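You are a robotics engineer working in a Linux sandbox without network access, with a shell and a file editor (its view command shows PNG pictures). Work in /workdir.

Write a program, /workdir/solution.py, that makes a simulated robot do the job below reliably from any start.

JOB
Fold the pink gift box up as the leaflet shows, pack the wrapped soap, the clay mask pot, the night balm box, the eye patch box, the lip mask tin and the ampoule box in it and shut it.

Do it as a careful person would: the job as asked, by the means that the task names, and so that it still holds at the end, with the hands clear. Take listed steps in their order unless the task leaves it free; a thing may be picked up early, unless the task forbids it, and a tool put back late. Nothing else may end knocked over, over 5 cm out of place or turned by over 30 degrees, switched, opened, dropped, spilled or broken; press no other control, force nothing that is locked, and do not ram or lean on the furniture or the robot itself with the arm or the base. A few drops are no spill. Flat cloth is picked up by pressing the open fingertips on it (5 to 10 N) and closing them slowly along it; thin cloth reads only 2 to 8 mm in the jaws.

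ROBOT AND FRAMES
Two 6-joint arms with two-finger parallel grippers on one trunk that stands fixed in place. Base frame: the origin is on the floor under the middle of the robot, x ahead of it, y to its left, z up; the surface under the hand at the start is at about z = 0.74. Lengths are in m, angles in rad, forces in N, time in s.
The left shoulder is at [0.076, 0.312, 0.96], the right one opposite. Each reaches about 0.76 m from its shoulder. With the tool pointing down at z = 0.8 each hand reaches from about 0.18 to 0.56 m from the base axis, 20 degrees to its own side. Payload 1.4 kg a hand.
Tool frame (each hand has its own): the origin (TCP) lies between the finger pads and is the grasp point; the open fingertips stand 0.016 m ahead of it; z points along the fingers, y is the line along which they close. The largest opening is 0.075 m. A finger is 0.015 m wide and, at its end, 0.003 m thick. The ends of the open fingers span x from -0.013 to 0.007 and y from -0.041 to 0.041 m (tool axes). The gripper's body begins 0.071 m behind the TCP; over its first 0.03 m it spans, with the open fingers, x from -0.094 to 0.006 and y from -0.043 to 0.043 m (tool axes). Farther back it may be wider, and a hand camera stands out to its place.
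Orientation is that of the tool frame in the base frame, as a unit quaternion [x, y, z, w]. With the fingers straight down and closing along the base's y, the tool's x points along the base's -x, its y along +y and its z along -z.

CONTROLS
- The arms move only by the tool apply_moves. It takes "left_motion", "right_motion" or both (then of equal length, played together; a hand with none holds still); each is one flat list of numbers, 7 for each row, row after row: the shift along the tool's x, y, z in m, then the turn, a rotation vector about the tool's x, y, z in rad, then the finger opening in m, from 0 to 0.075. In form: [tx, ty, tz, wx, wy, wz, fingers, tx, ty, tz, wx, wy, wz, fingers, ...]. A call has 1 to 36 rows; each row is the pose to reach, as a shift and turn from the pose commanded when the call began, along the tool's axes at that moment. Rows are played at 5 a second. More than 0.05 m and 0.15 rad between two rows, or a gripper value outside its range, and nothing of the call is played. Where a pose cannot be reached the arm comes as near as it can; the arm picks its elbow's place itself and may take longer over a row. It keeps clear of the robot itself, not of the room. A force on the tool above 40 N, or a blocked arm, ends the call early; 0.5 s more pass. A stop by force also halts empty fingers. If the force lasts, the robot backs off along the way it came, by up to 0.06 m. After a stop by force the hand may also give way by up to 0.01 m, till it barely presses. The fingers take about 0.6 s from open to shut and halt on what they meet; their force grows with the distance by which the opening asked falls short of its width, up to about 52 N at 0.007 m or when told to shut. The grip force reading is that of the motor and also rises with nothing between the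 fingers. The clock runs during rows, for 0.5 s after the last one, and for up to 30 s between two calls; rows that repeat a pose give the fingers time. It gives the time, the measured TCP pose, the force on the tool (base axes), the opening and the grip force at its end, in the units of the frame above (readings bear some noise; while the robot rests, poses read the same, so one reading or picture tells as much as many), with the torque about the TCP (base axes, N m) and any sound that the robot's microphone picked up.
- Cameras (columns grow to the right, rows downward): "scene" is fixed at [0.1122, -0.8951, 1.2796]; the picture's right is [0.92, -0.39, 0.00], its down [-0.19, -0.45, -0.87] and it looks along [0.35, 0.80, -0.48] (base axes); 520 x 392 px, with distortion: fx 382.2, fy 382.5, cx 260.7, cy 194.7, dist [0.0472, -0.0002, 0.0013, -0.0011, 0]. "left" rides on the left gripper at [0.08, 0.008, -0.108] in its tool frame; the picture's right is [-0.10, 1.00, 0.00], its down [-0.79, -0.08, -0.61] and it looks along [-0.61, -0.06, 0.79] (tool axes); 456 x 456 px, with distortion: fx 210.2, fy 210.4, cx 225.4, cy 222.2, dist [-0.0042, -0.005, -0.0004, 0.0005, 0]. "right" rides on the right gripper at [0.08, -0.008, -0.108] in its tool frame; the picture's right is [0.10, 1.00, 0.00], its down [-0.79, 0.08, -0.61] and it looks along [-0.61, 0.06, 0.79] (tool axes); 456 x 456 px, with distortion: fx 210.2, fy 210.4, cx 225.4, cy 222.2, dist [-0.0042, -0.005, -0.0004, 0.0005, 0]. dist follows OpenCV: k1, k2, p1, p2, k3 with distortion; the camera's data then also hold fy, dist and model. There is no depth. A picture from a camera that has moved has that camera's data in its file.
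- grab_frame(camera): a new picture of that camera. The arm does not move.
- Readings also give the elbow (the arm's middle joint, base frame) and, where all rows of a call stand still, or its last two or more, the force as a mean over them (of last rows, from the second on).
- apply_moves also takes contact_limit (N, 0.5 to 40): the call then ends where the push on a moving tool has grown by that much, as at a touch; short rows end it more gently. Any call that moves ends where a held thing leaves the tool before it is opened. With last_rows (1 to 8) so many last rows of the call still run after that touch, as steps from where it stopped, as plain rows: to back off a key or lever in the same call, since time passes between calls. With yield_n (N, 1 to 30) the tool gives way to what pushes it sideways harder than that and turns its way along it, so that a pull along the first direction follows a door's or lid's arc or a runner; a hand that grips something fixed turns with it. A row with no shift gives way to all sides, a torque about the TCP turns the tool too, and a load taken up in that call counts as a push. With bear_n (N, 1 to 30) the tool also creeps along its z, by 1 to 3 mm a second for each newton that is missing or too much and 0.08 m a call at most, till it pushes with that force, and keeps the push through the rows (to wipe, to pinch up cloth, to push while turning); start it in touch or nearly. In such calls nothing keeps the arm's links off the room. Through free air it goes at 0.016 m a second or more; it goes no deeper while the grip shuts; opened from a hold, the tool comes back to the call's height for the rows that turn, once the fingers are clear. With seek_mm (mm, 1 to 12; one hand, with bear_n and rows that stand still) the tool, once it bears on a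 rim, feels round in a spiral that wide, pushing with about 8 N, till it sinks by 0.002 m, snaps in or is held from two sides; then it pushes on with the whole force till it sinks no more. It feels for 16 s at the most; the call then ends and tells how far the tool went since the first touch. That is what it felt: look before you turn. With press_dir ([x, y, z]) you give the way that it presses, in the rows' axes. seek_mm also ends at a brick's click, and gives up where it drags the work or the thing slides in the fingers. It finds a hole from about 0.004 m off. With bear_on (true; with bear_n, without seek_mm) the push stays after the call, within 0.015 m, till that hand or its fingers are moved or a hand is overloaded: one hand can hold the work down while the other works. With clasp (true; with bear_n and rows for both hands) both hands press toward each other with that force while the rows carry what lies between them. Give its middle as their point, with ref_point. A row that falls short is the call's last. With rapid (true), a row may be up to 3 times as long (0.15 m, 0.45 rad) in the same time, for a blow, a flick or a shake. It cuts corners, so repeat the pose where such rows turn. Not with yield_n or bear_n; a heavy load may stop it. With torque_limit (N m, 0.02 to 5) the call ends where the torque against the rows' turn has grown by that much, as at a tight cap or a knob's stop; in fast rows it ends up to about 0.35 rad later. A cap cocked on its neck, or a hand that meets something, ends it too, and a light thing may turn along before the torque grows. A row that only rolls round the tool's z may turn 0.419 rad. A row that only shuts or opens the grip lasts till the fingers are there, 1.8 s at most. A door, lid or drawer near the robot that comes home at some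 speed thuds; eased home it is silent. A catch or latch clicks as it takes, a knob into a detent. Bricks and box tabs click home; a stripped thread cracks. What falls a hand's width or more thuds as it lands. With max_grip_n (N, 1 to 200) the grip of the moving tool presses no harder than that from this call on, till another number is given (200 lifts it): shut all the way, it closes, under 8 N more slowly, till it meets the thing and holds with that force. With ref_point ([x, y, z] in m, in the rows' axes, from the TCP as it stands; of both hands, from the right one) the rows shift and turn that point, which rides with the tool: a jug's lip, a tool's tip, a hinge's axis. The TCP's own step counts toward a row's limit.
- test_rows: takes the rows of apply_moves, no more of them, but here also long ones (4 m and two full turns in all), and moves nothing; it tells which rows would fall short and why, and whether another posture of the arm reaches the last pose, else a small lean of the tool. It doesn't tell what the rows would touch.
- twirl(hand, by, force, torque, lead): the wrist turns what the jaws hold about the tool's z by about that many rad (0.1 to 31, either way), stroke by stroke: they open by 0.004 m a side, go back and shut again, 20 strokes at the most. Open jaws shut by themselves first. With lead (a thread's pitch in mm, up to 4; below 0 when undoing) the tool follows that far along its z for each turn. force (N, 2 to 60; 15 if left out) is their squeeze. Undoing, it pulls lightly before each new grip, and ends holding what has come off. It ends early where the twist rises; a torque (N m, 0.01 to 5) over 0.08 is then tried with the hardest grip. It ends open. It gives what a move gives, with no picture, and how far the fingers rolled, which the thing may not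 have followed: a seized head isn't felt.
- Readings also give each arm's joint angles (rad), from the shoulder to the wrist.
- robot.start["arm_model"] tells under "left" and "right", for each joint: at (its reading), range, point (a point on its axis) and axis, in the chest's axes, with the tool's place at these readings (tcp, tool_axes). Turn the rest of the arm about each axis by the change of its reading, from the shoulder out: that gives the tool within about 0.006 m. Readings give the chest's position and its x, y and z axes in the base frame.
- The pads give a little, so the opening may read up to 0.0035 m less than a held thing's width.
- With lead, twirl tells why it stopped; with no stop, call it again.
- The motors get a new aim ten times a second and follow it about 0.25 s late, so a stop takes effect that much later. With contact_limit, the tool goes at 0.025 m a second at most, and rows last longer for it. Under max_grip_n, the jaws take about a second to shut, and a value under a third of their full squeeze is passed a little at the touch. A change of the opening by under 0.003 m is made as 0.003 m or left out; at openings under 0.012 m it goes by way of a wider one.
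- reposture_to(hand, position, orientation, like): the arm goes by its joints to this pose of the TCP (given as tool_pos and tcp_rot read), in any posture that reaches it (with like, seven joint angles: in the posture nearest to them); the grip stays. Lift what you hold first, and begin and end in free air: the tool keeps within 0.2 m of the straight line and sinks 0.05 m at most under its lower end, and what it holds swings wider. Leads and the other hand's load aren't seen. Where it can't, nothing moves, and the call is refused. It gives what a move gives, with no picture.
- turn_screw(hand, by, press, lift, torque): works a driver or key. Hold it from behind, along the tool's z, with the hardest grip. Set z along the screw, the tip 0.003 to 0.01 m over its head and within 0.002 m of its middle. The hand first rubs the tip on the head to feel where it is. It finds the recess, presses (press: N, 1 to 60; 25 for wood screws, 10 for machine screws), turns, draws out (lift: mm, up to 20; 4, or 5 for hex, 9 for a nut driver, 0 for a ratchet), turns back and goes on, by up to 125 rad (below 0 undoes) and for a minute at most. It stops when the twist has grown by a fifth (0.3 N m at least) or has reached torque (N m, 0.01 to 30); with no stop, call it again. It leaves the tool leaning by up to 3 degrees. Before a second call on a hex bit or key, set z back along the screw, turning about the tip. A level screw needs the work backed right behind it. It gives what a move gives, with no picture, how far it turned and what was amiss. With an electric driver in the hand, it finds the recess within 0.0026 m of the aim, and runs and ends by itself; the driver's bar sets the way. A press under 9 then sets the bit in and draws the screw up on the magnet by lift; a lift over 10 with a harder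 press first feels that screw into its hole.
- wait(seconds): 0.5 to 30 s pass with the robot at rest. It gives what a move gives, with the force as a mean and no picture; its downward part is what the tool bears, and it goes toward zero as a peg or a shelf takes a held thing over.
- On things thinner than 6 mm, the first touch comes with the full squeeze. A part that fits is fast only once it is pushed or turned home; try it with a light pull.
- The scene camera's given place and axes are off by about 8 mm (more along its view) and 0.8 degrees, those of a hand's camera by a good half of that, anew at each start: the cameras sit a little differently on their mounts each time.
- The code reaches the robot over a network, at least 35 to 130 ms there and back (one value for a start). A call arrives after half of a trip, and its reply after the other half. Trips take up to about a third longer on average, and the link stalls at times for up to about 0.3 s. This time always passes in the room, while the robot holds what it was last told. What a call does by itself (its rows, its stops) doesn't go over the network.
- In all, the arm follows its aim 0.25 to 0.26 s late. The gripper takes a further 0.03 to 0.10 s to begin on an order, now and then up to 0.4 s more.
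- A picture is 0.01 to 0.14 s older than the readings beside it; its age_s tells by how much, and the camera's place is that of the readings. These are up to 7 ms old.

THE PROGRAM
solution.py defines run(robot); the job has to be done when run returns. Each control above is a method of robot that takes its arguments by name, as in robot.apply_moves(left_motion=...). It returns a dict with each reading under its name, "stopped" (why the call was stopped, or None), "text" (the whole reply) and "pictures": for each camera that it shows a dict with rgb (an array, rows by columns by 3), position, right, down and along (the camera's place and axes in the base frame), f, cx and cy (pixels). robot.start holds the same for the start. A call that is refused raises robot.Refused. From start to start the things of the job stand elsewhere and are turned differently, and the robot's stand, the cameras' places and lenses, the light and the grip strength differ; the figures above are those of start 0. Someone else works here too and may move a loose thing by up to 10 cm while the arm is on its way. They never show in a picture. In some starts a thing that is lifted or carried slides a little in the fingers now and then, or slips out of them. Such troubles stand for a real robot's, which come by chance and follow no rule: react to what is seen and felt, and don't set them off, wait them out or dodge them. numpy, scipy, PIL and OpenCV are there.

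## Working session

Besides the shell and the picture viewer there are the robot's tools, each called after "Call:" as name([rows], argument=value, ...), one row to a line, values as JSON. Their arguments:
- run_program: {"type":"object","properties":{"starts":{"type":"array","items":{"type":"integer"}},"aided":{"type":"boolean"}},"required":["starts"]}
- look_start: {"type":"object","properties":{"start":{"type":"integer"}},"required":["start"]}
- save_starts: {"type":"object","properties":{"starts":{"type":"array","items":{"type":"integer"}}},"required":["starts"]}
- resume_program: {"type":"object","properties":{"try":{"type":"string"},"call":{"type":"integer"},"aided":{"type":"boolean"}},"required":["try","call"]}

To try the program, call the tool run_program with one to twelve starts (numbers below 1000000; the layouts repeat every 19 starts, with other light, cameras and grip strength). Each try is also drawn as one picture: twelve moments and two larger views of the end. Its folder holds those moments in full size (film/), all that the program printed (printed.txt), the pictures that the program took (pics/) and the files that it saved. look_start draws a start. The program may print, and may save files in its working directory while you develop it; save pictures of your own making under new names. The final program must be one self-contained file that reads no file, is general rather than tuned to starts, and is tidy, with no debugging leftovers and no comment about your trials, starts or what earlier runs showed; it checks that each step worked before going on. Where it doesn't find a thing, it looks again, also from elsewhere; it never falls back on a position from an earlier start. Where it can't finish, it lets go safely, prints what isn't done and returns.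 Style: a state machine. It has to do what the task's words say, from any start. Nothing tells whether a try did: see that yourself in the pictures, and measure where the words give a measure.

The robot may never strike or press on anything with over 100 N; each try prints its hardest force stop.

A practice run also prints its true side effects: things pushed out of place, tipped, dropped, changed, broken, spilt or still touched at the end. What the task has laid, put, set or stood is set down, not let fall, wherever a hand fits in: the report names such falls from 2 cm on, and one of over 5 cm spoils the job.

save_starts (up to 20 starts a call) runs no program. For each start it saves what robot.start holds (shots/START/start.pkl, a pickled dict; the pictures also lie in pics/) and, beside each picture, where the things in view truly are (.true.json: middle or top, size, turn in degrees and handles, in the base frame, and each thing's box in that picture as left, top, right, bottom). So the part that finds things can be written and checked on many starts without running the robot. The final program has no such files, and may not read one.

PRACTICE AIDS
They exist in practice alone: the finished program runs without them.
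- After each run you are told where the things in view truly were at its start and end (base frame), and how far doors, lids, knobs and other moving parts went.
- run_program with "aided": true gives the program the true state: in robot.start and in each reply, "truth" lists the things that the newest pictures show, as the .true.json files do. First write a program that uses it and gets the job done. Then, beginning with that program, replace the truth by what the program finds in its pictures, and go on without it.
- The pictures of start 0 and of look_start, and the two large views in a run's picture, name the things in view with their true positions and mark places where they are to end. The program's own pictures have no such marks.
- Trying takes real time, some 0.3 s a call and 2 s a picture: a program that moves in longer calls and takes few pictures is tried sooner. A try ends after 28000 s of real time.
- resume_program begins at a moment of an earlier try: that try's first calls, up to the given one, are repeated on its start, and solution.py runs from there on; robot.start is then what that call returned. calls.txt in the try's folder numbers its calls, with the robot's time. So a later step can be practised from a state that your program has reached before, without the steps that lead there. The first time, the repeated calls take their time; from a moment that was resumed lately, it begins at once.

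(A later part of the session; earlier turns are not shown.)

```bash
cd /workdir; cat dev/p7_fold.py dev/p8_wall.py; sed -n '/^def main/,$p' solution.py
```

```text
# ---------------------------------------------------------------- folding

PAD = 0.003                             # thickness of a fingertip
PRESS = 19.0                            # N with which the claw stands on the card


class Crease:
    """A crease of a box: a point of it, and the directions round it."""

    def __init__(self, box, name, along=0.0):
        panel = PANELS[name]
        T = box.frames()[panel.parent]
        self.point, self.length = carry(T, panel.hinge + along * panel.axis), panel.length
        self.out, self.up, self.axis = T[:3, :3] @ panel.out, T[:3, 2], T[:3, :3] @ panel.axis

    def way(self, degrees):
        """Direction of the panel when it is folded that far."""
        return self.out * math.cos(math.radians(degrees)) + self.up * math.sin(math.radians(degrees))

    def at(self, radius, degrees):
        return self.point + radius * self.way(degrees)

    def grip(self, degrees, side, pitch=0.0):
        """Tool axes for taking the panel by its faces, over its edge."""
        return axes(-self.way(degrees), side * self.axis) @ turn([0, 1, 0], math.radians(pitch))


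class Claw:
    """The hand as a claw for a panel that lies flat: one fingertip stands on the card inside the
    crease, and the other takes the panel's edge by friction and brings it up as the hand rolls."""

    def __init__(self, crease, side, pitch):
        self.crease, self.side, self.pitch = crease, side, pitch
        self.inset = OPEN - crease.length - 0.009

    def sole(self, width, share):
        """A point between the inner fingertip (share 0) and the outer one (1), tool frame."""
        return np.array([0.0015 - 0.0055 * np.sign(self.pitch),
                         self.side * (width / 2 + PAD) * (1 - 2 * share), 0.016])

    def pose(self, roll, width=OPEN, share=0.0, place=None):
        if place is None:
            place = self.crease.at(-self.inset - PAD, 0)
        return tool_at(place, self.crease.grip(90 + roll, self.side, self.pitch),
                       self.sole(width, share))

    def poses(self, roll):
        """The farthest poses of a stroke."""
        return [self.pose(0), shifted(self.pose(0), 0.07 * UP), self.pose(roll, 0.06)]

    def press(self, arm, rolls, share, opening=None, force=PRESS, **options):
        """Roll about the point that the hand stands on, wherever that has got to."""
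        now = arm.get("gripper_width")
        place = carry(arm.tool(), self.sole(now, share))
        arm.move(*[arm.pressing(self.pose(roll, opening or now, share, place), place, force * UP)
                   for roll in rolls], turn_step=0.149, **options)
        arm.keep(None, force)

    def bite(self, arm, roll, flat):
        """Stand on the card and close on the edge. At a flat panel both fingertips have to be
        down, and the fingers then stall. It gives the roll at which they do, or None."""
        share, shut = 0.4 if flat else 0.0, self.inset + self.crease.length - 0.005
        self.press(arm, [roll], share)
        for _ in range(4):
            before = arm.tool()[:3, 3]
            arm.move(width=shut, hold=2, max_grip_n=25)
            if not flat or arm.get("grip_force") > 8:
                return roll
            outward = (arm.tool()[:3, 3] - before) @ self.crease.out > 0.002
            roll += 1.4 if outward else -1.4
            arm.move(width=OPEN, hold=1)
            self.press(arm, [roll], share)
        return None

    def stroke(self, arm, roll, last, flat):
        arm.rig.reach(arm, shifted(self.pose(roll), 0.07 * UP))
        arm.touch(self.pose(roll))
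        arm.trim = np.zeros(3)
        level = self.bite(arm, roll, flat)
        if level is not None:
            roll = level + 6
            self.press(arm, [roll], 0, width=self.crease.length - 0.002, max_grip_n=6)
            with contextlib.suppress(Slip):
                while roll < last and arm.get("gripper_width") > self.crease.length:
                    rolls = np.minimum(roll + np.array([6.5, 13]), last)
                    roll = rolls[-1]
                    self.press(arm, np.unique(rolls), 0)
        arm.width = arm.get("gripper_width")
        self.press(arm, [roll], 0.4 * (level is None), OPEN, 8, width=OPEN, max_grip_n=200)
        arm.trim, place = np.zeros(3), carry(arm.tool(), self.sole(OPEN, 0))
        arm.move(self.pose(roll, place=place + 0.012 * UP), self.pose(0, place=place + 0.08 * UP),
                 step=0.02)
        return level


def over_fold(rest):
    """How far a crease has to be folded to stay at an angle when let go."""
    return rest / 0.53


def raised(rig, name):
    """The angle at which a panel's edge stands over its crease."""
    return rig.estimate.angle(name) + (rig.estimate.angle("top") if name == "inner" else 0)


def claw_up(rig, name, along, attempt):
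    """Bring a flat panel's edge off the table by one stroke."""
    arm, crease = rig.right, Crease(rig.model, name, along)
    footing = [crease.at(-0.03, 0), crease.at(crease.length + 0.02, 0)]
    kinds = [(side, pitch) for pitch in np.roll([8, -8], attempt) for side in (1, -1)]

    def plan(box, side, pitch):
        between_ears = side * (0.025 + 0.001 * pitch) * (name == "inner")
        return Claw(Crease(box, name, along + between_ears), side, pitch)
    for least, elbow in ((42, 1.15), (34, 1.0), (26, 0.8)):
        way, _ = rig.station([Way(arm, plan(rig.model, *kind).poses(least), 10 * k, elbow, kind=kind)
                              for k, kind in enumerate(kinds)], footing=footing)
        if way:
            break
    else:
        raise Trouble(f"there is no room to bring the {name} panel within reach")
    claw = plan(rig.box, *way.kind)
    last = max(r for r in range(least, 49) if r == least or arm.reaches(claw.poses(r)).all())
    inward = unit((arm.kin.base - claw.crease.point) * [1, 1, 0])
    level = -0.8 + 1.2 * inward @ claw.crease.out      # under load the arm tips the hand outward
    flat = raised(rig, name) < 5
    claw.stroke(arm, level if flat else level + 2.5, last, flat)


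class Pinch:
    """The hand holds a panel by its faces, over its edge, and swings it about the crease."""
    LIFT = 0.005                        # the crease is held a little off the table

    def __init__(self, crease, angle, side, pitch):
        self.crease, self.angle, self.side, self.pitch = crease, angle, side, pitch
        self.first = float(np.clip(52 + angle, 55, max(angle, 90)))
        room = (crease.at(crease.length, angle)[2] - TABLE - 0.003) / crease.way(self.first)[2]
        self.depth = min(room - 0.006 * abs(math.sin(math.radians(pitch))), 0.02)

    def pose(self, angle, lift=0.0, aside=0.0):
        """With the panel's edge between the fingers, at an angle of the panel."""
        R = self.crease.grip(max(angle, self.first), self.side, self.pitch)
        edge = self.crease.at(self.crease.length, angle) + lift * UP
        return tool_at(edge - self.depth * self.crease.way(max(angle, self.first))
                       + aside * R[:, 1] * self.side, R)

    def approach(self):
        """Over the edge and round it, with the outer finger just clear of it."""
        T = self.pose(self.angle, aside=0.008)
        ends = carry(T, [[x, y, TIP[2]] for x in (-0.004, 0.007) for y in (-0.025, 0.025)])
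        T = shifted(T, UP * max(TABLE + 0.003 - ends[:, 2].min(), 0.0))
        return [shifted(T, 0.075 * UP), shifted(T, 0.015 * UP - 0.012 * T[:3, 2]), T]

    def poses(self, last):
        return self.approach() + [self.pose(a, self.LIFT) for a in np.linspace(self.first, last, 5)]

    def take(self, arm):
        over, near, T = self.approach()
        arm.rig.reach(arm, over, 0.044)
        arm.move(near, hold=1)
        arm.settle()
        arm.move(T, step=0.01)
        arm.move((self.pose(self.angle), 0.012), step=0.004)
        arm.move(width=0, hold=2, max_grip_n=12)

    def swing(self, arm, last):
        """Fold the panel that far, let it come back to where it stays, and let go."""
        count = int((last - self.angle) / 8) + 2
        arm.move(*[self.pose(a, self.LIFT * min(k / 3, 1)) for k, a in
                   enumerate(np.linspace(self.angle, last, count))][1:], hold=2, max_grip_n=35)
        rest = max(0.53 * last + 3, self.first)
        arm.move(*[self.pose(a, 0.5 * self.LIFT) for a in np.linspace(last, rest, 8)[1:]])
        arm.move(width=0.04, hold=1, max_grip_n=200)
        arm.move(shifted(arm.goal, 0.04 * self.crease.way(rest)))


def swing_up(rig, name, along, target, least):
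    """Pinch a panel whose edge is off the table and fold it to a target angle, or as near to that
    as the arm gets. It tells whether there was room for that."""
    arm = rig.right
    kinds = [(side, pitch) for pitch in (0, 15, -15, 28, -28) for side in (1, -1)]
    footing = [Crease(rig.model, name, along).at(-0.02, 0)]

    def plan(box, side, pitch):
        between_ears = side * (0.018 + 0.0005 * pitch) * (name == "inner")
        return Pinch(Crease(box, name, along + between_ears), raised(rig, name), side, pitch)
    for last in np.linspace(target, least, 3):
        way, _ = rig.station([Way(arm, plan(rig.model, *kind).poses(last), 0.3 * abs(kind[1]),
                                  kind=kind) for kind in kinds], footing=footing)
        if way:
            pinch = plan(rig.box, *way.kind)
            pinch.take(arm)
            pinch.swing(arm, last)
            return True
    return False


class Scoop:
    """The pad of one open finger takes a panel's edge, which is off the table, and carries it round
    the crease; past the upright, the fingertip presses the panel down."""

    def __init__(self, crease, angle, last, side, lean, pitch):
        self.crease, self.side, self.axes = crease, side, crease.grip(90 - lean, side, pitch)
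        self.first, self.last = angle, last
        self.depth = min(crease.at(crease.length, angle)[2] - TABLE - 0.004, 0.012)

    def tip_at(self, point):
        return tool_at(point, self.axes, [0.0015, -self.side * OPEN / 2, TIP[2]])

    def pose(self, angle, push=0.0):
        crease = self.crease
        depth = np.interp(angle, [self.first, max(70, self.first + 1)], [self.depth, 0.012])
        return self.tip_at(crease.at(crease.length, angle) - depth * crease.way(max(angle, 90))
                           - push * crease.out)

    def approach(self):
        return [shifted(self.pose(self.first, -0.012), z * UP) for z in (0.075, 0.006, 0.0)]

    def path(self):
        angles = np.linspace(self.first, self.last, int((self.last - self.first) / 7) + 2)
        pushes = np.interp(angles, [30, 60, 120, 160], [0.014, 0.008, 0.006, 0.0])
        return list(map(self.pose, angles, pushes))

    def retreat(self):
        """Let the panel come back to where it stays."""
        return [*map(self.pose, np.linspace(self.last, 88, 9)[1:]), self.pose(88, -0.006),
                shifted(self.pose(88, -0.006), 0.05 * UP)]

    def poses(self):
        return self.approach()[::2] + self.path()[::-5] + self.retreat()[-1:]

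    def stroke(self, arm):
        over, near, down = self.approach()
        arm.rig.join(arm, over, OPEN)
        arm.move(near, step=0.025, hold=1)
        arm.settle()
        arm.move(down, self.path()[0], step=0.01, hold=1)
        arm.move(*self.path(), hold=10)
        arm.move(*self.retreat())


def held_stroke(rig, what, plan, kinds, holds, force=16.0):
    """One hand holds the box down while the other makes a stroke. plan gives the stroke for a box
    and a kind; kinds tells what speaks against each."""
    way, hold = rig.station([Way(arm, plan(rig.model, *kind).poses(), cost, kind=kind)
                             for kind, cost in kinds.items() for arm in rig.arms.values()],
                            holds, [[0, 0, 0]])
    if not way:
        raise Trouble(f"there is no room to reach the {what}")
    rig.pin(hold, force)
    plan(rig.box, *way.kind).stroke(way.arm)
    rig.unpin(hold)
    return way.arm


def kinds_of(leans, pitches):
    """Ways to hold a hand at a crease, the first lean and no pitch being the best."""
    return {(side, lean, pitch): 0.1 * (abs(lean - leans[0]) + abs(pitch))
            for side in (1, -1) for lean in leans for pitch in pitches}


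def scoop_up(rig, name, last):
    held_stroke(rig, name + " side",
                lambda box, *kind: Scoop(Crease(box, name), raised(rig, name), last, *kind),
                kinds_of((15, 7), (0, 15, -15)),
                rig.holds(later=[{name: math.radians(a)} for a in (90, 125, last)]))


def fold_side(rig, name):
    for attempt in range(12):
        angle = raised(rig, name)
        if angle > 84:
            return
        try:
            if angle > 11:
                scoop_up(rig, name, P.get('last', 172))
            else:
                claw_up(rig, name, 0.0, attempt)
        except Halt:
            rig.let_go()
        rig.estimate.disturb(0.01)
        rig.estimate.loosen(0.1 * (angle > 11), name + " front ear", name + " back ear")
        angles = np.radians(np.arange(0, 112 if angle > 11 else 50, 3))
        rig.look(rig.right, (0.03 * PANELS[name].out[0], 0), [[{name: a} for a in angles]])
    raise Trouble(f"the {name} side doesn't stay up")


def fold_flat(rig, name, goal, least, along=0.0, at=(0.0, 0.0)):
    """Fold a panel up from the table till it stays at about the goal angle."""
    target = over_fold(goal)
    for attempt in range(P.get('tries',16)):
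        angle = raised(rig, name)
        if angle > least:
            return
        try:
            swung = angle > 14 and swing_up(rig, name, along, target, over_fold(least + 4))
            if not swung:
                claw_up(rig, name, along, attempt)
        except Halt:
            swung = True
            rig.let_go()
        rig.estimate.disturb(0.01)
        angles = np.radians(np.arange(0, 112 if swung else angle + 40, 3))
        rig.look(rig.right, at, [[{name: a} for a in angles]])
    raise Trouble(f"the {name} panel doesn't stay up")
P={}


# ---------------------------------------------------------------- the ears and the front wall

class Fork:
    """The fingers straddle an ear from above, and the wrist rolls it round its crease."""

    def __init__(self, box, name, side, lean):
        wall = name.split()[0]
        self.first = math.degrees(box.folds[name])
        self.loose = Crease(box, name)
        self.held = Crease(box.folded({wall: math.radians(90 - lean)}), name)
        self.righting = -0.009 * (UP + Crease(box, wall).out)     # pulls the side upright
        self.side = side                # 1 with the camera towards the ear's tip

    def pose(self, degrees, crease=None):
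        crease = crease or self.held
        down = -self.held.axis * np.sign(self.held.axis[2])
        return tool_at(crease.at(0.035 + 0.008 * self.side, degrees),
                       axes(down, self.side * self.held.way(degrees)))

    def approach(self):
        T = self.pose(self.first, self.loose)
        return [shifted(T, 0.07 * UP), T]

    def poses(self, last):
        return self.approach() + [self.pose(a) for a in np.linspace(self.first, last, 4)[1:]] + [
            shifted(self.pose(85), 0.07 * UP)]


def fold_ear(rig, name):
    """One hand holds the box down while the other folds an ear in."""
    last = 148
    kinds = list(itertools.product((1, -1), (5, 12)))
    way, hold = rig.station([Way(arm, Fork(rig.model, name, *kind).poses(last), 0.2 * kind[1],
                                 kind=kind) for kind in kinds for arm in rig.arms.values()],
                            rig.holds(), [[0, 0, 0]])
    if not way:
        raise Trouble(f"there is no room to reach the {name}")
    arm, fork = way.arm, Fork(rig.box, name, *way.kind)
    over, down = fork.approach()
    rig.pin(hold)
    rig.join(arm, over, 0.04)
    arm.move(down, step=0.02, hold=1)
    arm.settle(0.003)
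    arm.move((fork.pose(fork.first), 0.012), step=0.004)
    arm.move(*[fork.pose(a) for a in np.linspace(fork.first, last, 18)], width=0.004, hold=6)
    arm.move(*[fork.pose(a) for a in np.linspace(last, 85, 8)[1:]])
    arm.move(width=0, max_grip_n=5)
    arm.move(shifted(arm.goal, fork.righting), step=0.004, hold=1)
    arm.move(width=0.025, max_grip_n=200)
    arm.move(shifted(arm.goal, 0.07 * UP))
    rig.unpin(hold)
    rig.estimate.disturb(0.005)
    side = name.split()[0]
    rig.estimate.loosen(0.1, side)
    rig.look(arm, (0.04 * PANELS[side].out[0], 0.06 * PANELS[name].out[1]),
             [[{name: a} for a in np.radians(np.arange(0, 120, 4))]])


def strip(wall, bend, radius):
    """A place on the inner wall, as (outward, up) from the front wall's crease, for an angle of
    the front wall and of the inner wall against it."""
    return (0.056 * heading(wall) + radius * heading(wall + bend))[:2]


class Curl(Scoop):
    """A scoop that bends the inner wall over. The fingertip then carries it on, and so the front
    wall comes off the table."""

    def __init__(self, box, angle, side, lean, pitch):
        along = side * (0.02 + 0.0005 * pitch)
        super().__init__(Crease(box, "inner", along), angle, 108, side, lean, pitch)
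        self.wall = Crease(box, "front", along)

    def carrying(self, wall, bend, off=0.0):
        out, up = strip(wall, bend, 0.038)
        return self.tip_at(self.wall.point + (out + off) * self.wall.out + up * UP)

    def path(self):
        return super().path() + [self.carrying(wall, bend, -0.004) for wall, bend in (
            (10, 110), (20, 106), (30, 102), (40, 98), (50, 93), (58, 88))]

    def retreat(self):
        end = self.carrying(30, 60, 0.012)
        return [self.carrying(50, 80), self.carrying(40, 70), end, shifted(end, 0.05 * UP)]


class Tuck:
    """The open hand leans over the front wall. The outer finger raises the wall and backs it,
    while the inner one folds the inner wall down over the ears."""

    def __init__(self, box, side, lean, pitch):
        self.crease = Crease(box, "front", side * (0.02 + 0.0005 * pitch))
        self.side, self.lean, self.pitch = side, lean, pitch
        self.first = math.degrees(box.folds["front"])

    def pose(self, outer, lean, width):
        """With the outer fingertip at a place, as (outward, up) from the crease."""
        point = self.crease.point + outer[0] * self.crease.out + outer[1] * UP
        return tool_at(point, self.crease.grip(90 - lean, self.side, self.pitch),
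                       [0.0015, -self.side * width / 2, TIP[2]]), width

    def approach(self):
        out, up = strip(self.first, 0, 0)
        return [self.pose((out + 0.018, max(up - 0.018, 0.011) + z), self.lean, OPEN)
                for z in (0.09, 0.0)]

    def raising(self):
        return [self.pose(0.043 * heading(wall), self.lean, OPEN)
                for wall in np.linspace(self.first, 97, 7)]

    def tucking(self, bend):
        inner = strip(91, bend, 0.034)
        outer = np.array([-0.003, np.interp(bend, [60, 90, 120, 150], [0.043, 0.036, 0.03, 0.023])])
        lean = math.degrees(math.atan2(inner[1] - outer[1], outer[0] - inner[0]))
        return self.pose(outer, np.clip(lean, 0, self.lean), float(np.linalg.norm(inner - outer)))

    def poses(self):
        return [T for T, _ in self.approach() + self.raising()[::6]
                + [self.tucking(bend) for bend in (110, 165)]] + [
                    shifted(self.tucking(165)[0], 0.06 * UP)]
def main(rig,extra):
    holds=rig.holds([('floor',-0.055)])
    arm=held_stroke(rig,'inner',lambda box,*k:Curl(box,raised(rig,'inner'),*k),kinds_of((15,7),(0,12,-12,24,-24)),holds)
    rig.estimate.disturb(0.01); rig.estimate.loosen(0.1,'top')
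    rig.look(arm,(0,0.08),[choices(6,front=(0,50),inner=(20,85))])
    snap(rig,1)
    def stroke(S,arm):
        def show(): say('S',local(arm),f"w {arm.get('gripper_width')*1000:.0f} g {arm.get('grip_force'):.0f}",np.round(arm.get('force')),tv('front','top','inner','near','far','near front ear','far front ear'),truth().split(']')[0])
        R=S.approach(); rig.join(arm,*R[0]); arm.move(R[1],step=0.02,hold=1); arm.settle(0.002); show()
        for r in S.raising(): arm.move(r,step=0.012); show()
        for d in (60,80,100,115,130,145,160,170,180):
            arm.move(S.tucking(d),step=0.008,max_grip_n=30); show()
        arm.move(width=0,hold=3); show()
        arm.move(width=0.03,hold=2,max_grip_n=200); show()
        arm.move(shifted(arm.goal,0.06*UP)); show()
    Tuck.stroke=stroke
    held_stroke(rig,'front',Tuck,kinds_of((45,),(0,12,-12,24,-24)),rig.holds([('floor',-0.055)]))
    rig.face(rig.right,carry(rig.box.frame(),[0,0.05,0])); rig.picture('right'); snap(rig,1)
```

```bash
cd /workdir; ls runs/043_start5 runs/043_start5/film runs/043_start5/pics | head -60; ls v | tail -30; cat dev/p3_see.py dev/p4_know.py
```

```text
runs/043_start5:
calls.txt
film
film.png
log.pkl
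log.txt
pics
printed.txt
solution.py

runs/043_start5/film:
00_425s.png
01_449s.png
02_449s.png
03_475s.png
04_479s.png
05_505s.png
06_505s.png
07_510s.png
08_531s.png
09_560s.png
10_560s.png
11_584s.png

runs/043_start5/pics:
354_scene.json
354_scene.png
372_left.json
372_left.png
373_scene.json
373_scene.png
388_right.json
388_right.png
389_scene.json
389_scene.png
425_right.json
425_right.png
a.png
all0.png
all1.png
avoid.pkl
b.png
r10.png
r12.png
r21.png
r8.png
t1.pkl
t3.pkl


# ---------------------------------------------------------------- pictures

PINK = 0.13                             # card is pinker than this, the table and greys are not
PINK_STEP = 0.55                        # from the table to the card
CORNER_SPLITS = np.cumsum([len(panel.corners) for panel in PANELS.values()])[:-1]


class View:
    """A picture with its camera."""

    def __init__(self, picture, camera="scene"):
        self.camera, self.gain = camera, np.eye(6)      # how the estimated errors move the camera
        R = np.column_stack([picture["right"], picture["down"], picture["along"]])
        self.pose = pose(Rotation.from_matrix(R).as_matrix(), picture["position"])
        self.given = self.pose
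        self.pivot = self.pose[:3, 3]       # the point about which the pose is in doubt
        self.focal = np.array([picture["f"], picture.get("fy", picture["f"])])
        self.centre = np.array([picture["cx"], picture["cy"]])
        self.dist = np.array(picture.get("dist", np.zeros(5)), float)
        self.rgb = np.asarray(picture["rgb"])[..., :3]
        logs = np.log(cv2.GaussianBlur(self.rgb.astype(np.float32), (0, 0), 0.7) + 4)
        self.light = logs.mean(2)
        self.pink = logs[..., 0] + logs[..., 2] - 2 * logs[..., 1]
        self.free = np.ones(self.light.shape, np.float32)   # 0 where the robot is in the way
        self.votes = None

    def hide(self, points, margin):
        """Leave out the part of the picture that a convex body covers."""
        hull = cv2.convexHull(self.project(points).round().astype(np.int32))
        cv2.fillConvexPoly(self.free, hull, 0)
        cv2.polylines(self.free, [hull], True, 0, 2 * margin)

    def project(self, points):
        local = (np.asarray(points, float) - self.pose[:3, 3]) @ self.pose[:3, :3]
        depth = np.maximum(local[..., 2], 0.01)
        x, y = local[..., 0] / depth, local[..., 1] / depth
        k1, k2, p1, p2, _ = self.dist
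        r2 = np.minimum(x * x + y * y, 2.5)
        grow = 1 + k1 * r2 + k2 * r2 * r2
        bent = np.stack([x * grow + 2 * p1 * x * y + p2 * (r2 + 2 * x * x),
                         y * grow + 2 * p2 * x * y + p1 * (r2 + 2 * y * y)], -1)
        return bent * self.focal + self.centre

    def rays(self, pixels):
        (fx, fy), (cx, cy) = self.focal, self.centre
        flat = cv2.undistortPoints(np.asarray(pixels, float).reshape(-1, 1, 2),
                                   np.array([[fx, 0, cx], [0, fy, cy], [0, 0, 1]]), self.dist)
        return np.c_[flat[:, 0], np.ones(len(flat))] @ self.pose[:3, :3].T

    def slope(self, points, normals):
        """How far each point moves along a picture direction for a step along x, y, z."""
        local = (points - self.pose[:3, 3]) @ self.pose[:3, :3]
        across = normals * self.focal / local[:, 2:]
        along = -(across * local[:, :2]).sum(1) / local[:, 2]
        return np.c_[across, along] @ self.pose[:3, :3].T

    def cover(self, box):
        """How well the box covers what is pink, and leaves the table bare."""
        if self.votes is None:
            votes = np.interp(self.pink, [-0.15, -0.07, 0.14, 0.24], [-1, -0.3, -0.3, 1])
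            self.votes = (votes * self.free)[::2, ::2].astype(np.float32)
        mask = np.zeros(self.votes.shape, np.uint8)
        corners = (self.project(box.corners()) * 4).round().astype(np.int32)
        for polygon in np.split(corners, CORNER_SPLITS):
            cv2.fillConvexPoly(mask, polygon, 1, shift=3)
        return float(self.votes[mask > 0].sum())

    def correct(self, twist):
        self.pose = twisted(self.given, twist, self.pivot)

    @staticmethod
    def read(image, pixels):
        """Values of an image at pixels; 0 outside of it."""
        where = np.asarray(pixels, np.float32)
        flat = where.reshape(-1, 2)
        flat = np.vstack([flat, np.zeros((-len(flat) % 1024 or 1024, 2), np.float32)])
        values = cv2.remap(image, flat.reshape(-1, 1024, 2), None, cv2.INTER_LINEAR)
        return values.ravel()[:where.size // 2].reshape(where.shape[:-1])

    def across(self, image, pixels, normals, offsets):
        """Profiles of an image across edges, smoothed along them."""
        lines = pixels[:, None] + offsets[None, :, None] * normals[:, None]
        beside = normals[:, None, ::-1] * [1, -1]
        return sum(self.read(image, lines + k * beside) for k in (-1.5, 0, 1.5)) / 3


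def spaced(a, b, spacing=0.006):
    count = int(np.linalg.norm(b - a) / spacing)
    return [a + (b - a) * (i + 1) / (count + 1) for i in range(count)]


def blank_marks():
    """Points round each panel, and points on the creases and slits, which show as lines while
    the card is flat there. For each: its panel, the panel across the line or -1, its place in
    the flat blank and its outward direction."""
    names, marks = list(PANELS), []
    for k, (name, panel) in enumerate(PANELS.items()):
        for a, b, n in zip(panel.corners, np.roll(panel.corners, -1, 0), panel.normals):
            marks += [(k, -1, p, n) for p in spaced(a, b)]
            if name not in ("floor", "top", "inner") and n @ panel.out < -0.99:
                marks += [(k, names.index(panel.parent), p, n) for p in spaced(a, b)]
            elif "ear" in name and n[0] * a[0] < -0.09:
                marks += [(k, names.index(name.split()[1]), p + 0.00075 * n, n)
                          for p in spaced(a, b, 0.004)]
    return [np.array(column) for column in zip(*marks)]


MARKS = blank_marks()


class Edges:
    """The box's edges and lines as a camera should see them."""

    def __init__(self, view, box):
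        frames = box.frames()
        owner, other, flat, outward = MARKS
        placed = np.array(list(frames.values()))
        T, line = placed[owner], other >= 0
        points = np.einsum("nij,nj->ni", T[:, :3, :3], flat) + T[:, :3, 3]
        outward, faces = np.einsum("nij,nj->ni", T[:, :3, :3], outward), T[:, :3, 2]
        pixels = view.project(points)
        along = view.project(points + 0.001 * np.cross(faces, outward)) - pixels
        normals = along[:, ::-1] * [1, -1] / (np.linalg.norm(along, axis=1)[:, None] + 1e-9)
        slope = view.slope(points, normals)
        sign = np.where((slope * outward).sum(1) < 0, -1, 1)[:, None]
        normals, slope = normals * sign, slope * sign
        side = np.where(line[:, None], view.pose[:3, 3] - points, slope)
        points = points + 0.5 * CARD * faces * np.sign((side * faces).sum(1))[:, None]
        seen = ((view.read(view.free, pixels) > 0.99) & (np.linalg.norm(along, axis=1) > 0.08)
                & ((points - view.pose[:3, 3]) @ view.pose[:3, 2] > 0.03)
                & (~line | (np.abs(T - placed[other]).max((1, 2)) < 0.08)))
        owner, other, line = owner[seen], other[seen], line[seen]
        points, pixels, normals = points[seen], pixels[seen], normals[seen]
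        inner, outer, beyond = (
            first_hit(frames, view.pose[:3, 3], view.rays(pixels + k * normals))
            if len(pixels) else owner for k in (-1.5, 1.5, 5.0))
        level = (outer >= 0) & (np.abs((placed[outer, :3, 2] * placed[owner, :3, 2]).sum(1)) > 0.95)
        keep = np.where(line, beyond == other,
                        (inner == owner) & ~level & ((outer < 0) == (beyond < 0)))
        self.owner, self.points, self.normals = owner[keep], points[keep], normals[keep]
        self.line, self.outline = line[keep], (~line & (outer < 0))[keep]
        self.view, self.frames, self.pixels = view, frames, view.project(self.points)

    def strengths(self, reach):
        """How much the picture looks like each edge, at offsets up to reach pixels."""
        view = self.view
        offsets = np.arange(-reach - 4, reach + 4.1, 0.5)
        pink, light, free = (view.across(image, self.pixels, self.normals, offsets)
                             for image in (view.pink, view.light, view.free))
        count = len(offsets) - 16

        def near(values, first, last):
            return sum(values[:, 8 + k:8 + k + count] for k in range(first, last + 1)) / (
                last - first + 1)
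        inside, outside = near(pink, -6, -2), near(pink, 2, 6)
        outline = (near(pink, -4, -1) - near(pink, 1, 4)) / PINK_STEP
        outline *= (inside > PINK) & (outside < PINK)
        outline *= near(light, 2, 6) > near(light, -6, -2) - 0.45
        step = [near(v, -3, -1) - near(v, 1, 3) - (near(v, -6, -4) - near(v, -3, -1)
                + near(v, 1, 3) - near(v, 4, 6)) * 2 / 3 for v in (light, pink)]
        fold = np.minimum(np.hypot(step[0] / 0.2, step[1] / 0.4), 1.2)
        line = np.tanh((near(light, -8, -5) + near(light, 5, 8) - 2 * near(light, -2, 2)) / 0.12)
        on_card = np.minimum(inside, outside) > PINK
        strength = np.where(self.outline[:, None], outline,
                            np.where(self.line[:, None], line, fold) * on_card)
        return offsets[8:-8], strength * (near(free, -8, 8) > 0.99)

    def match(self, reach):
        """For each edge the offset at which the picture shows it, and how surely."""
        offsets, strength = self.strengths(reach)
        best = np.argmax(strength * np.exp(-0.5 * (offsets / reach) ** 2), 1)
        rows = np.arange(len(best))
        for _ in range(2):
            best = np.clip(best, 1, len(offsets) - 2)
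            best += np.argmax([strength[rows, best + k] for k in (-1, 0, 1)], 0) - 1
        best = np.clip(best, 1, len(offsets) - 2)
        a, b, c = (strength[rows, best + k] for k in (-1, 0, 1))
        peak = np.clip(0.5 * (a - c) / np.minimum(a - 2 * b + c, -1e-6), -1, 1)
        sure = np.clip((b - 0.25) / 0.3, 0, 1) * np.where(self.outline, 1.0, 0.5)
        return offsets[best] + 0.5 * peak, sure

    def evidence(self):
        """How well the edges are borne out where they are expected."""
        best = np.clip(self.strengths(2)[1].max(1, initial=0), 0, 1)
        return float((best - 0.3)[~self.line].sum())

    def slopes(self, box, creases):
        """How the edges move in the picture with the box's x, y, yaw and creases,
        and with the camera."""
        slope = self.view.slope(self.points, self.normals)
        columns = [slope[:, 0], slope[:, 1],
                   np.cross(self.points - [box.x, box.y, 0], slope)[:, 2]]
        for name in creases:
            T, panel = self.frames[name], PANELS[name]
            moves = CARRIES[name][self.owner]
            lever = np.cross(self.points - carry(T, panel.hinge), slope)
            columns.append(moves * (lever @ (T[:3, :3] @ panel.axis)))
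        return np.column_stack(columns), -np.c_[slope, np.cross(self.points - self.view.pivot, slope)]


def robust_step(J, miss, sure, prior, offset, reach):
    """Least-squares step that heeds stray matches less and less."""
    step = np.zeros(len(prior))
    for scale in np.geomspace(reach, max(0.2 * reach, 0.7), 5):
        weight = sure / (1 + ((miss - J @ step) / scale) ** 2) ** 2
        normal = (J.T * weight) @ J + prior
        step = np.linalg.solve(normal, J.T @ (weight * miss) - prior @ offset)
    return step, normal, weight


def finger_outline(width):
    """The fingers' outline as the hand's camera sees it: points in the tool frame, the
    direction of the outline there, and on which side the background is."""
    outer, inner = np.arange(0.009, -0.05, -0.004), np.arange(0.009, -0.03, -0.004)
    thick = np.interp(-outer, [-0.0098, 0.0135, 0.05], [0.002, 0.0061, 0.0211])
    pad = np.interp(-inner, [-0.0098, 0.002, 0.03], [-0.0004, -0.0002, 0.0017])
    lines, sides = [], []
    for s in (1, -1):
        lines += [np.c_[np.full(len(outer), 0.007), s * (width / 2 + thick), outer],
                  np.c_[0.93 * inner - 0.0163, s * (width / 2 + pad), inner]]
        sides += [s] * len(outer) + [-s] * len(inner)
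    return np.vstack(lines), np.vstack([np.gradient(a, axis=0) for a in lines]), np.array(sides)


def fit_mount(picture, tool, width):
    """How the camera truly sits on the hand, from the fingers in its picture: a twist in the
    tool frame, and the share of their outline that was found."""
    view = View(picture)
    view.pose = view.given = inverse(tool) @ view.pose
    view.pivot = view.given[:3, 3]
    bright = np.exp(view.light / 2)
    points, along, sides = finger_outline(width)
    prior, twist = np.diag(np.repeat([0.004, 0.007], 3) ** -2.0), np.zeros(6)
    for reach in (18, 10, 6, 3, 3):
        pixels = view.project(points)
        normals = (view.project(points + 0.1 * along) - pixels)[:, ::-1] * [1, -1]
        normals *= (np.sign(normals[:, 0]) * sides / np.linalg.norm(normals, axis=1))[:, None]
        offsets = np.arange(-reach - 2, reach + 2.1, 0.25)
        line = view.across(bright, pixels, normals, offsets)
        rise = line[:, 16:] + line[:, 12:-4] - line[:, 4:-12] - line[:, :-16]
        slope = view.slope(points, normals)
        step, _, weight = robust_step(
            -np.c_[slope, np.cross(points - view.pivot, slope)], offsets[8:-8][rise.argmax(1)],
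            np.clip(rise.max(1) / 3 - 0.3, 0, 1), prior, twist, reach)
        twist += step
        view.correct(twist)
    return twist, float(weight.mean())


def hide_gripper(view, tool, width):
    """Leave a hand's own gripper out of its camera's picture."""
    for s in (1, -1):
        finger = np.array([[0.007, 0.002, 0.016], [-0.004, -0.001, 0.016], [0.007, 0.024, -0.056],
                           [-0.05, 0.0, -0.035], [0.007, 0.0, -0.056]])
        view.hide(carry(tool, (finger + [0, width / 2, 0]) * [1, s, 1]), 4)
    view.hide(carry(tool, [[0.007, y, z] for y in (-0.2, 0.2) for z in (-0.055, -0.13)]), 4)


# ---------------------------------------------------------------- what is known

SLOT = {name: k for k, name in enumerate(["x", "y", "yaw"] + CREASES)}
OWN = len(SLOT)
ERRORS = {"left": slice(OWN, OWN + 9), "right": slice(OWN + 9, OWN + 18),
          "scene": slice(OWN + 18, OWN + 24)}
VIEW_DOUBT = np.repeat([0.0012, 0.005], 3)      # what is left of a camera's error in each picture


def choices(step=4.0, **ranges):
    """All the ways that creases may stand, from ranges in degrees."""
    found = [{}]
    for name, (low, high) in ranges.items():
        angles = np.radians(np.linspace(low, high, int((high - low) / step) + 2))
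        found = [folds | {name.replace("_", " "): angle} for folds in found for angle in angles]
    return found


class Estimate:
    """The box's place and creases, each arm's errors (offsets of its joints and its base) and
    the error of the scene camera's pose, with their covariance."""

    def __init__(self):
        arm = np.diag(np.r_[np.radians([0.5, 0.4, 0.4, 3.0, 1.8, 1.8]), 0.004, 0.004, 0.004])
        arm[6, 3] = 0.25 * arm[3, 3]        # the wrist's offset is made up for at the base
        self.mean = np.zeros(OWN + 24)
        self.cov = block_diag(np.eye(3), 1e-5 * np.eye(OWN - 3), arm @ arm.T, arm @ arm.T,
                              np.diag(np.repeat([0.008, 0.014], 3) ** 2))

    @staticmethod
    def box_of(state):
        return Box(*state[:3], dict(zip(CREASES, state[3:OWN])))

    @property
    def box(self):
        return self.box_of(self.mean)

    def angle(self, crease):
        return math.degrees(self.mean[SLOT[crease]])

    def doubt(self, name):
        return math.sqrt(self.cov[SLOT[name], SLOT[name]])

    def assume(self, name, value, doubt):
        k = SLOT[name]
        self.cov[k], self.cov[:, k] = 0, 0
        self.mean[k], self.cov[k, k] = value, doubt ** 2

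    def loosen(self, doubt, *names):
        for name in names:
            self.cov[SLOT[name], SLOT[name]] += doubt ** 2

    def disturb(self, doubt):
        """The box may have moved by about that much."""
        self.loosen(doubt, "x", "y")
        self.loosen(5 * doubt, "yaw")

    def place(self, box, doubt):
        for name, value, scale in (("x", box.x, 1), ("y", box.y, 1), ("yaw", box.yaw, 5)):
            self.assume(name, value, scale * doubt)

    @staticmethod
    def arm_gain(J):
        """How an arm's errors move its tool."""
        return np.c_[J, np.eye(6)[:, :3]]

    def arm_error(self, hand, J):
        return self.arm_gain(J) @ self.mean[ERRORS[hand]]

    def search(self, views, box, reach, groups=()):
        """Slide and turn the box, and try the creases' choices, till it covers the pink best."""
        def cover(box):
            return sum(view.cover(box) for view in views)
        for step in np.geomspace(max(reach / 2, 0.004), 0.002, 4):
            for group in groups if step > 0.003 else ():
                box = max((box.folded(folds) for folds in group), key=cover)
            best = cover(box)
            for _ in range(8):
                moves = [box.moved(box.x + dx, box.y + dy, box.yaw + 6 * da) for dx, dy, da
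                         in step * np.vstack([np.eye(3), -np.eye(3)])]
                moves += [box.turned(side * 6 * step, [0, v, 0])
                          for side in (1, -1) for v in (0.12, -0.15)]
                scores = [cover(moved) for moved in moves]
                if max(scores) <= best:
                    break
                box, best = moves[int(np.argmax(scores))], max(scores)
        return box

    def refine(self, views, state, reaches, without=()):
        """Fit everything to the edges in the pictures, from a first guess. It gives the state
        with each view's own error, its information, and each view's matches."""
        size = len(self.mean)
        prior = block_diag(np.linalg.inv(self.cov), *[np.diag(VIEW_DOUBT ** -2.0)] * len(views))
        centre = np.r_[self.mean, np.zeros(6 * len(views))]
        state = np.r_[state, centre[len(state):]]
        left_out = sum((CARRIES[name] for name in without), np.zeros(len(PANELS), int)) > 0
        gains = [np.zeros((6, len(state))) for _ in views]
        for k, (view, gain) in enumerate(zip(views, gains)):
            gain[:, ERRORS[view.camera]] = view.gain
            gain[:, size + 6 * k:size + 6 * k + 6] = np.eye(6)
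        for reach in reaches:
            box, rows, misses, weights, edges = self.box_of(state), [], [], [], []
            for view, gain in zip(views, gains):
                view.correct(gain @ state)
                seen = Edges(view, box)
                miss, sure = seen.match(reach)
                own, camera = seen.slopes(box, CREASES)
                row = camera @ gain
                row[:, :OWN] = own
                rows.append(row)
                misses.append(miss)
                weights.append(0.5 * sure * ~left_out[seen.owner] * (~seen.line | (reach < 9)))
                edges.append(seen)
            step, information, weight = robust_step(
                np.vstack(rows), np.concatenate(misses), np.concatenate(weights),
                prior, state - centre, reach)
            state = state + step
        for view, gain in zip(views, gains):
            view.correct(gain @ state)
        found = 2 * weight[np.concatenate([seen.outline for seen in edges])]
        return state, information, found

    def update(self, views, groups=()):
        """Take in new pictures; each group lists the ways that some creases may stand now.
        It tells whether the pictures bear the box out, and only then keeps what they show."""
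        for view in views:
            view.correct(view.gain @ self.mean[ERRORS[view.camera]])
        box = self.search(views, self.box, 2 * self.doubt("x"), groups)
        loose = [name for group in groups for name in group[0]]
        for name in loose:
            self.assume(name, box.folds[name], 0.15)
        state = np.r_[box.x, box.y, box.yaw, self.mean[3:]]
        unsure = any(np.diag(self.cov)[ERRORS[view.camera]][3] > 4e-4 for view in views)
        state = self.refine(views, state, (24, 17, 12, 8, 5) if unsure else (10, 7, 5), loose)[0]
        for group in groups:
            box = self.box_of(state)
            boxes = sorted((box.folded(folds) for folds in group),
                           key=lambda box: -sum(view.cover(box) for view in views))[:40]
            box = max(boxes, key=lambda box: sum(
                Edges(view, box).evidence() + view.cover(box) / 12 for view in views))
            for name in group[0]:
                state[SLOT[name]] = self.mean[SLOT[name]] = box.folds[name]
        state, information, found = self.refine(views, state, (5, 4, 3, 3))
        self.agreement = found.sum() / (len(found) + 10)
        if self.agreement < 0.4:
            return False
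        size = len(self.mean)
        self.mean, self.cov = state[:size], np.linalg.inv(information)[:size, :size]
        return True

    def find(self, view):
        """Look for the box anywhere on the table, in the scene picture."""
        view.correct(self.mean[ERRORS["scene"]])
        x, y = np.meshgrid(np.arange(0.1, 0.85, 0.005), np.arange(-0.8, 0.5, 0.005))
        pink = view.read(view.pink, view.project(np.stack([x, y, np.full(x.shape, TABLE)], -1)))
        count, labels, stats, _ = cv2.connectedComponentsWithStats(
            cv2.erode((pink > 0.2).astype(np.uint8), np.ones((3, 3))))
        if count < 2:
            return False
        blob = labels == 1 + np.argmax(stats[1:, cv2.CC_STAT_AREA])
        middle = self.box.moved(0, 0, 0).corners().mean(0)
        boxes = []
        for yaw in np.radians(np.arange(-180, 180, 15)):
            off = turn(UP, yaw) @ middle
            boxes.append(self.box.moved(x[blob].mean() - off[0], y[blob].mean() - off[1], yaw))
        boxes = sorted(boxes, key=view.cover)[-8:]
        self.place(max((self.search([view], box, 0.05) for box in boxes), key=view.cover), 0.02)
        return True
```

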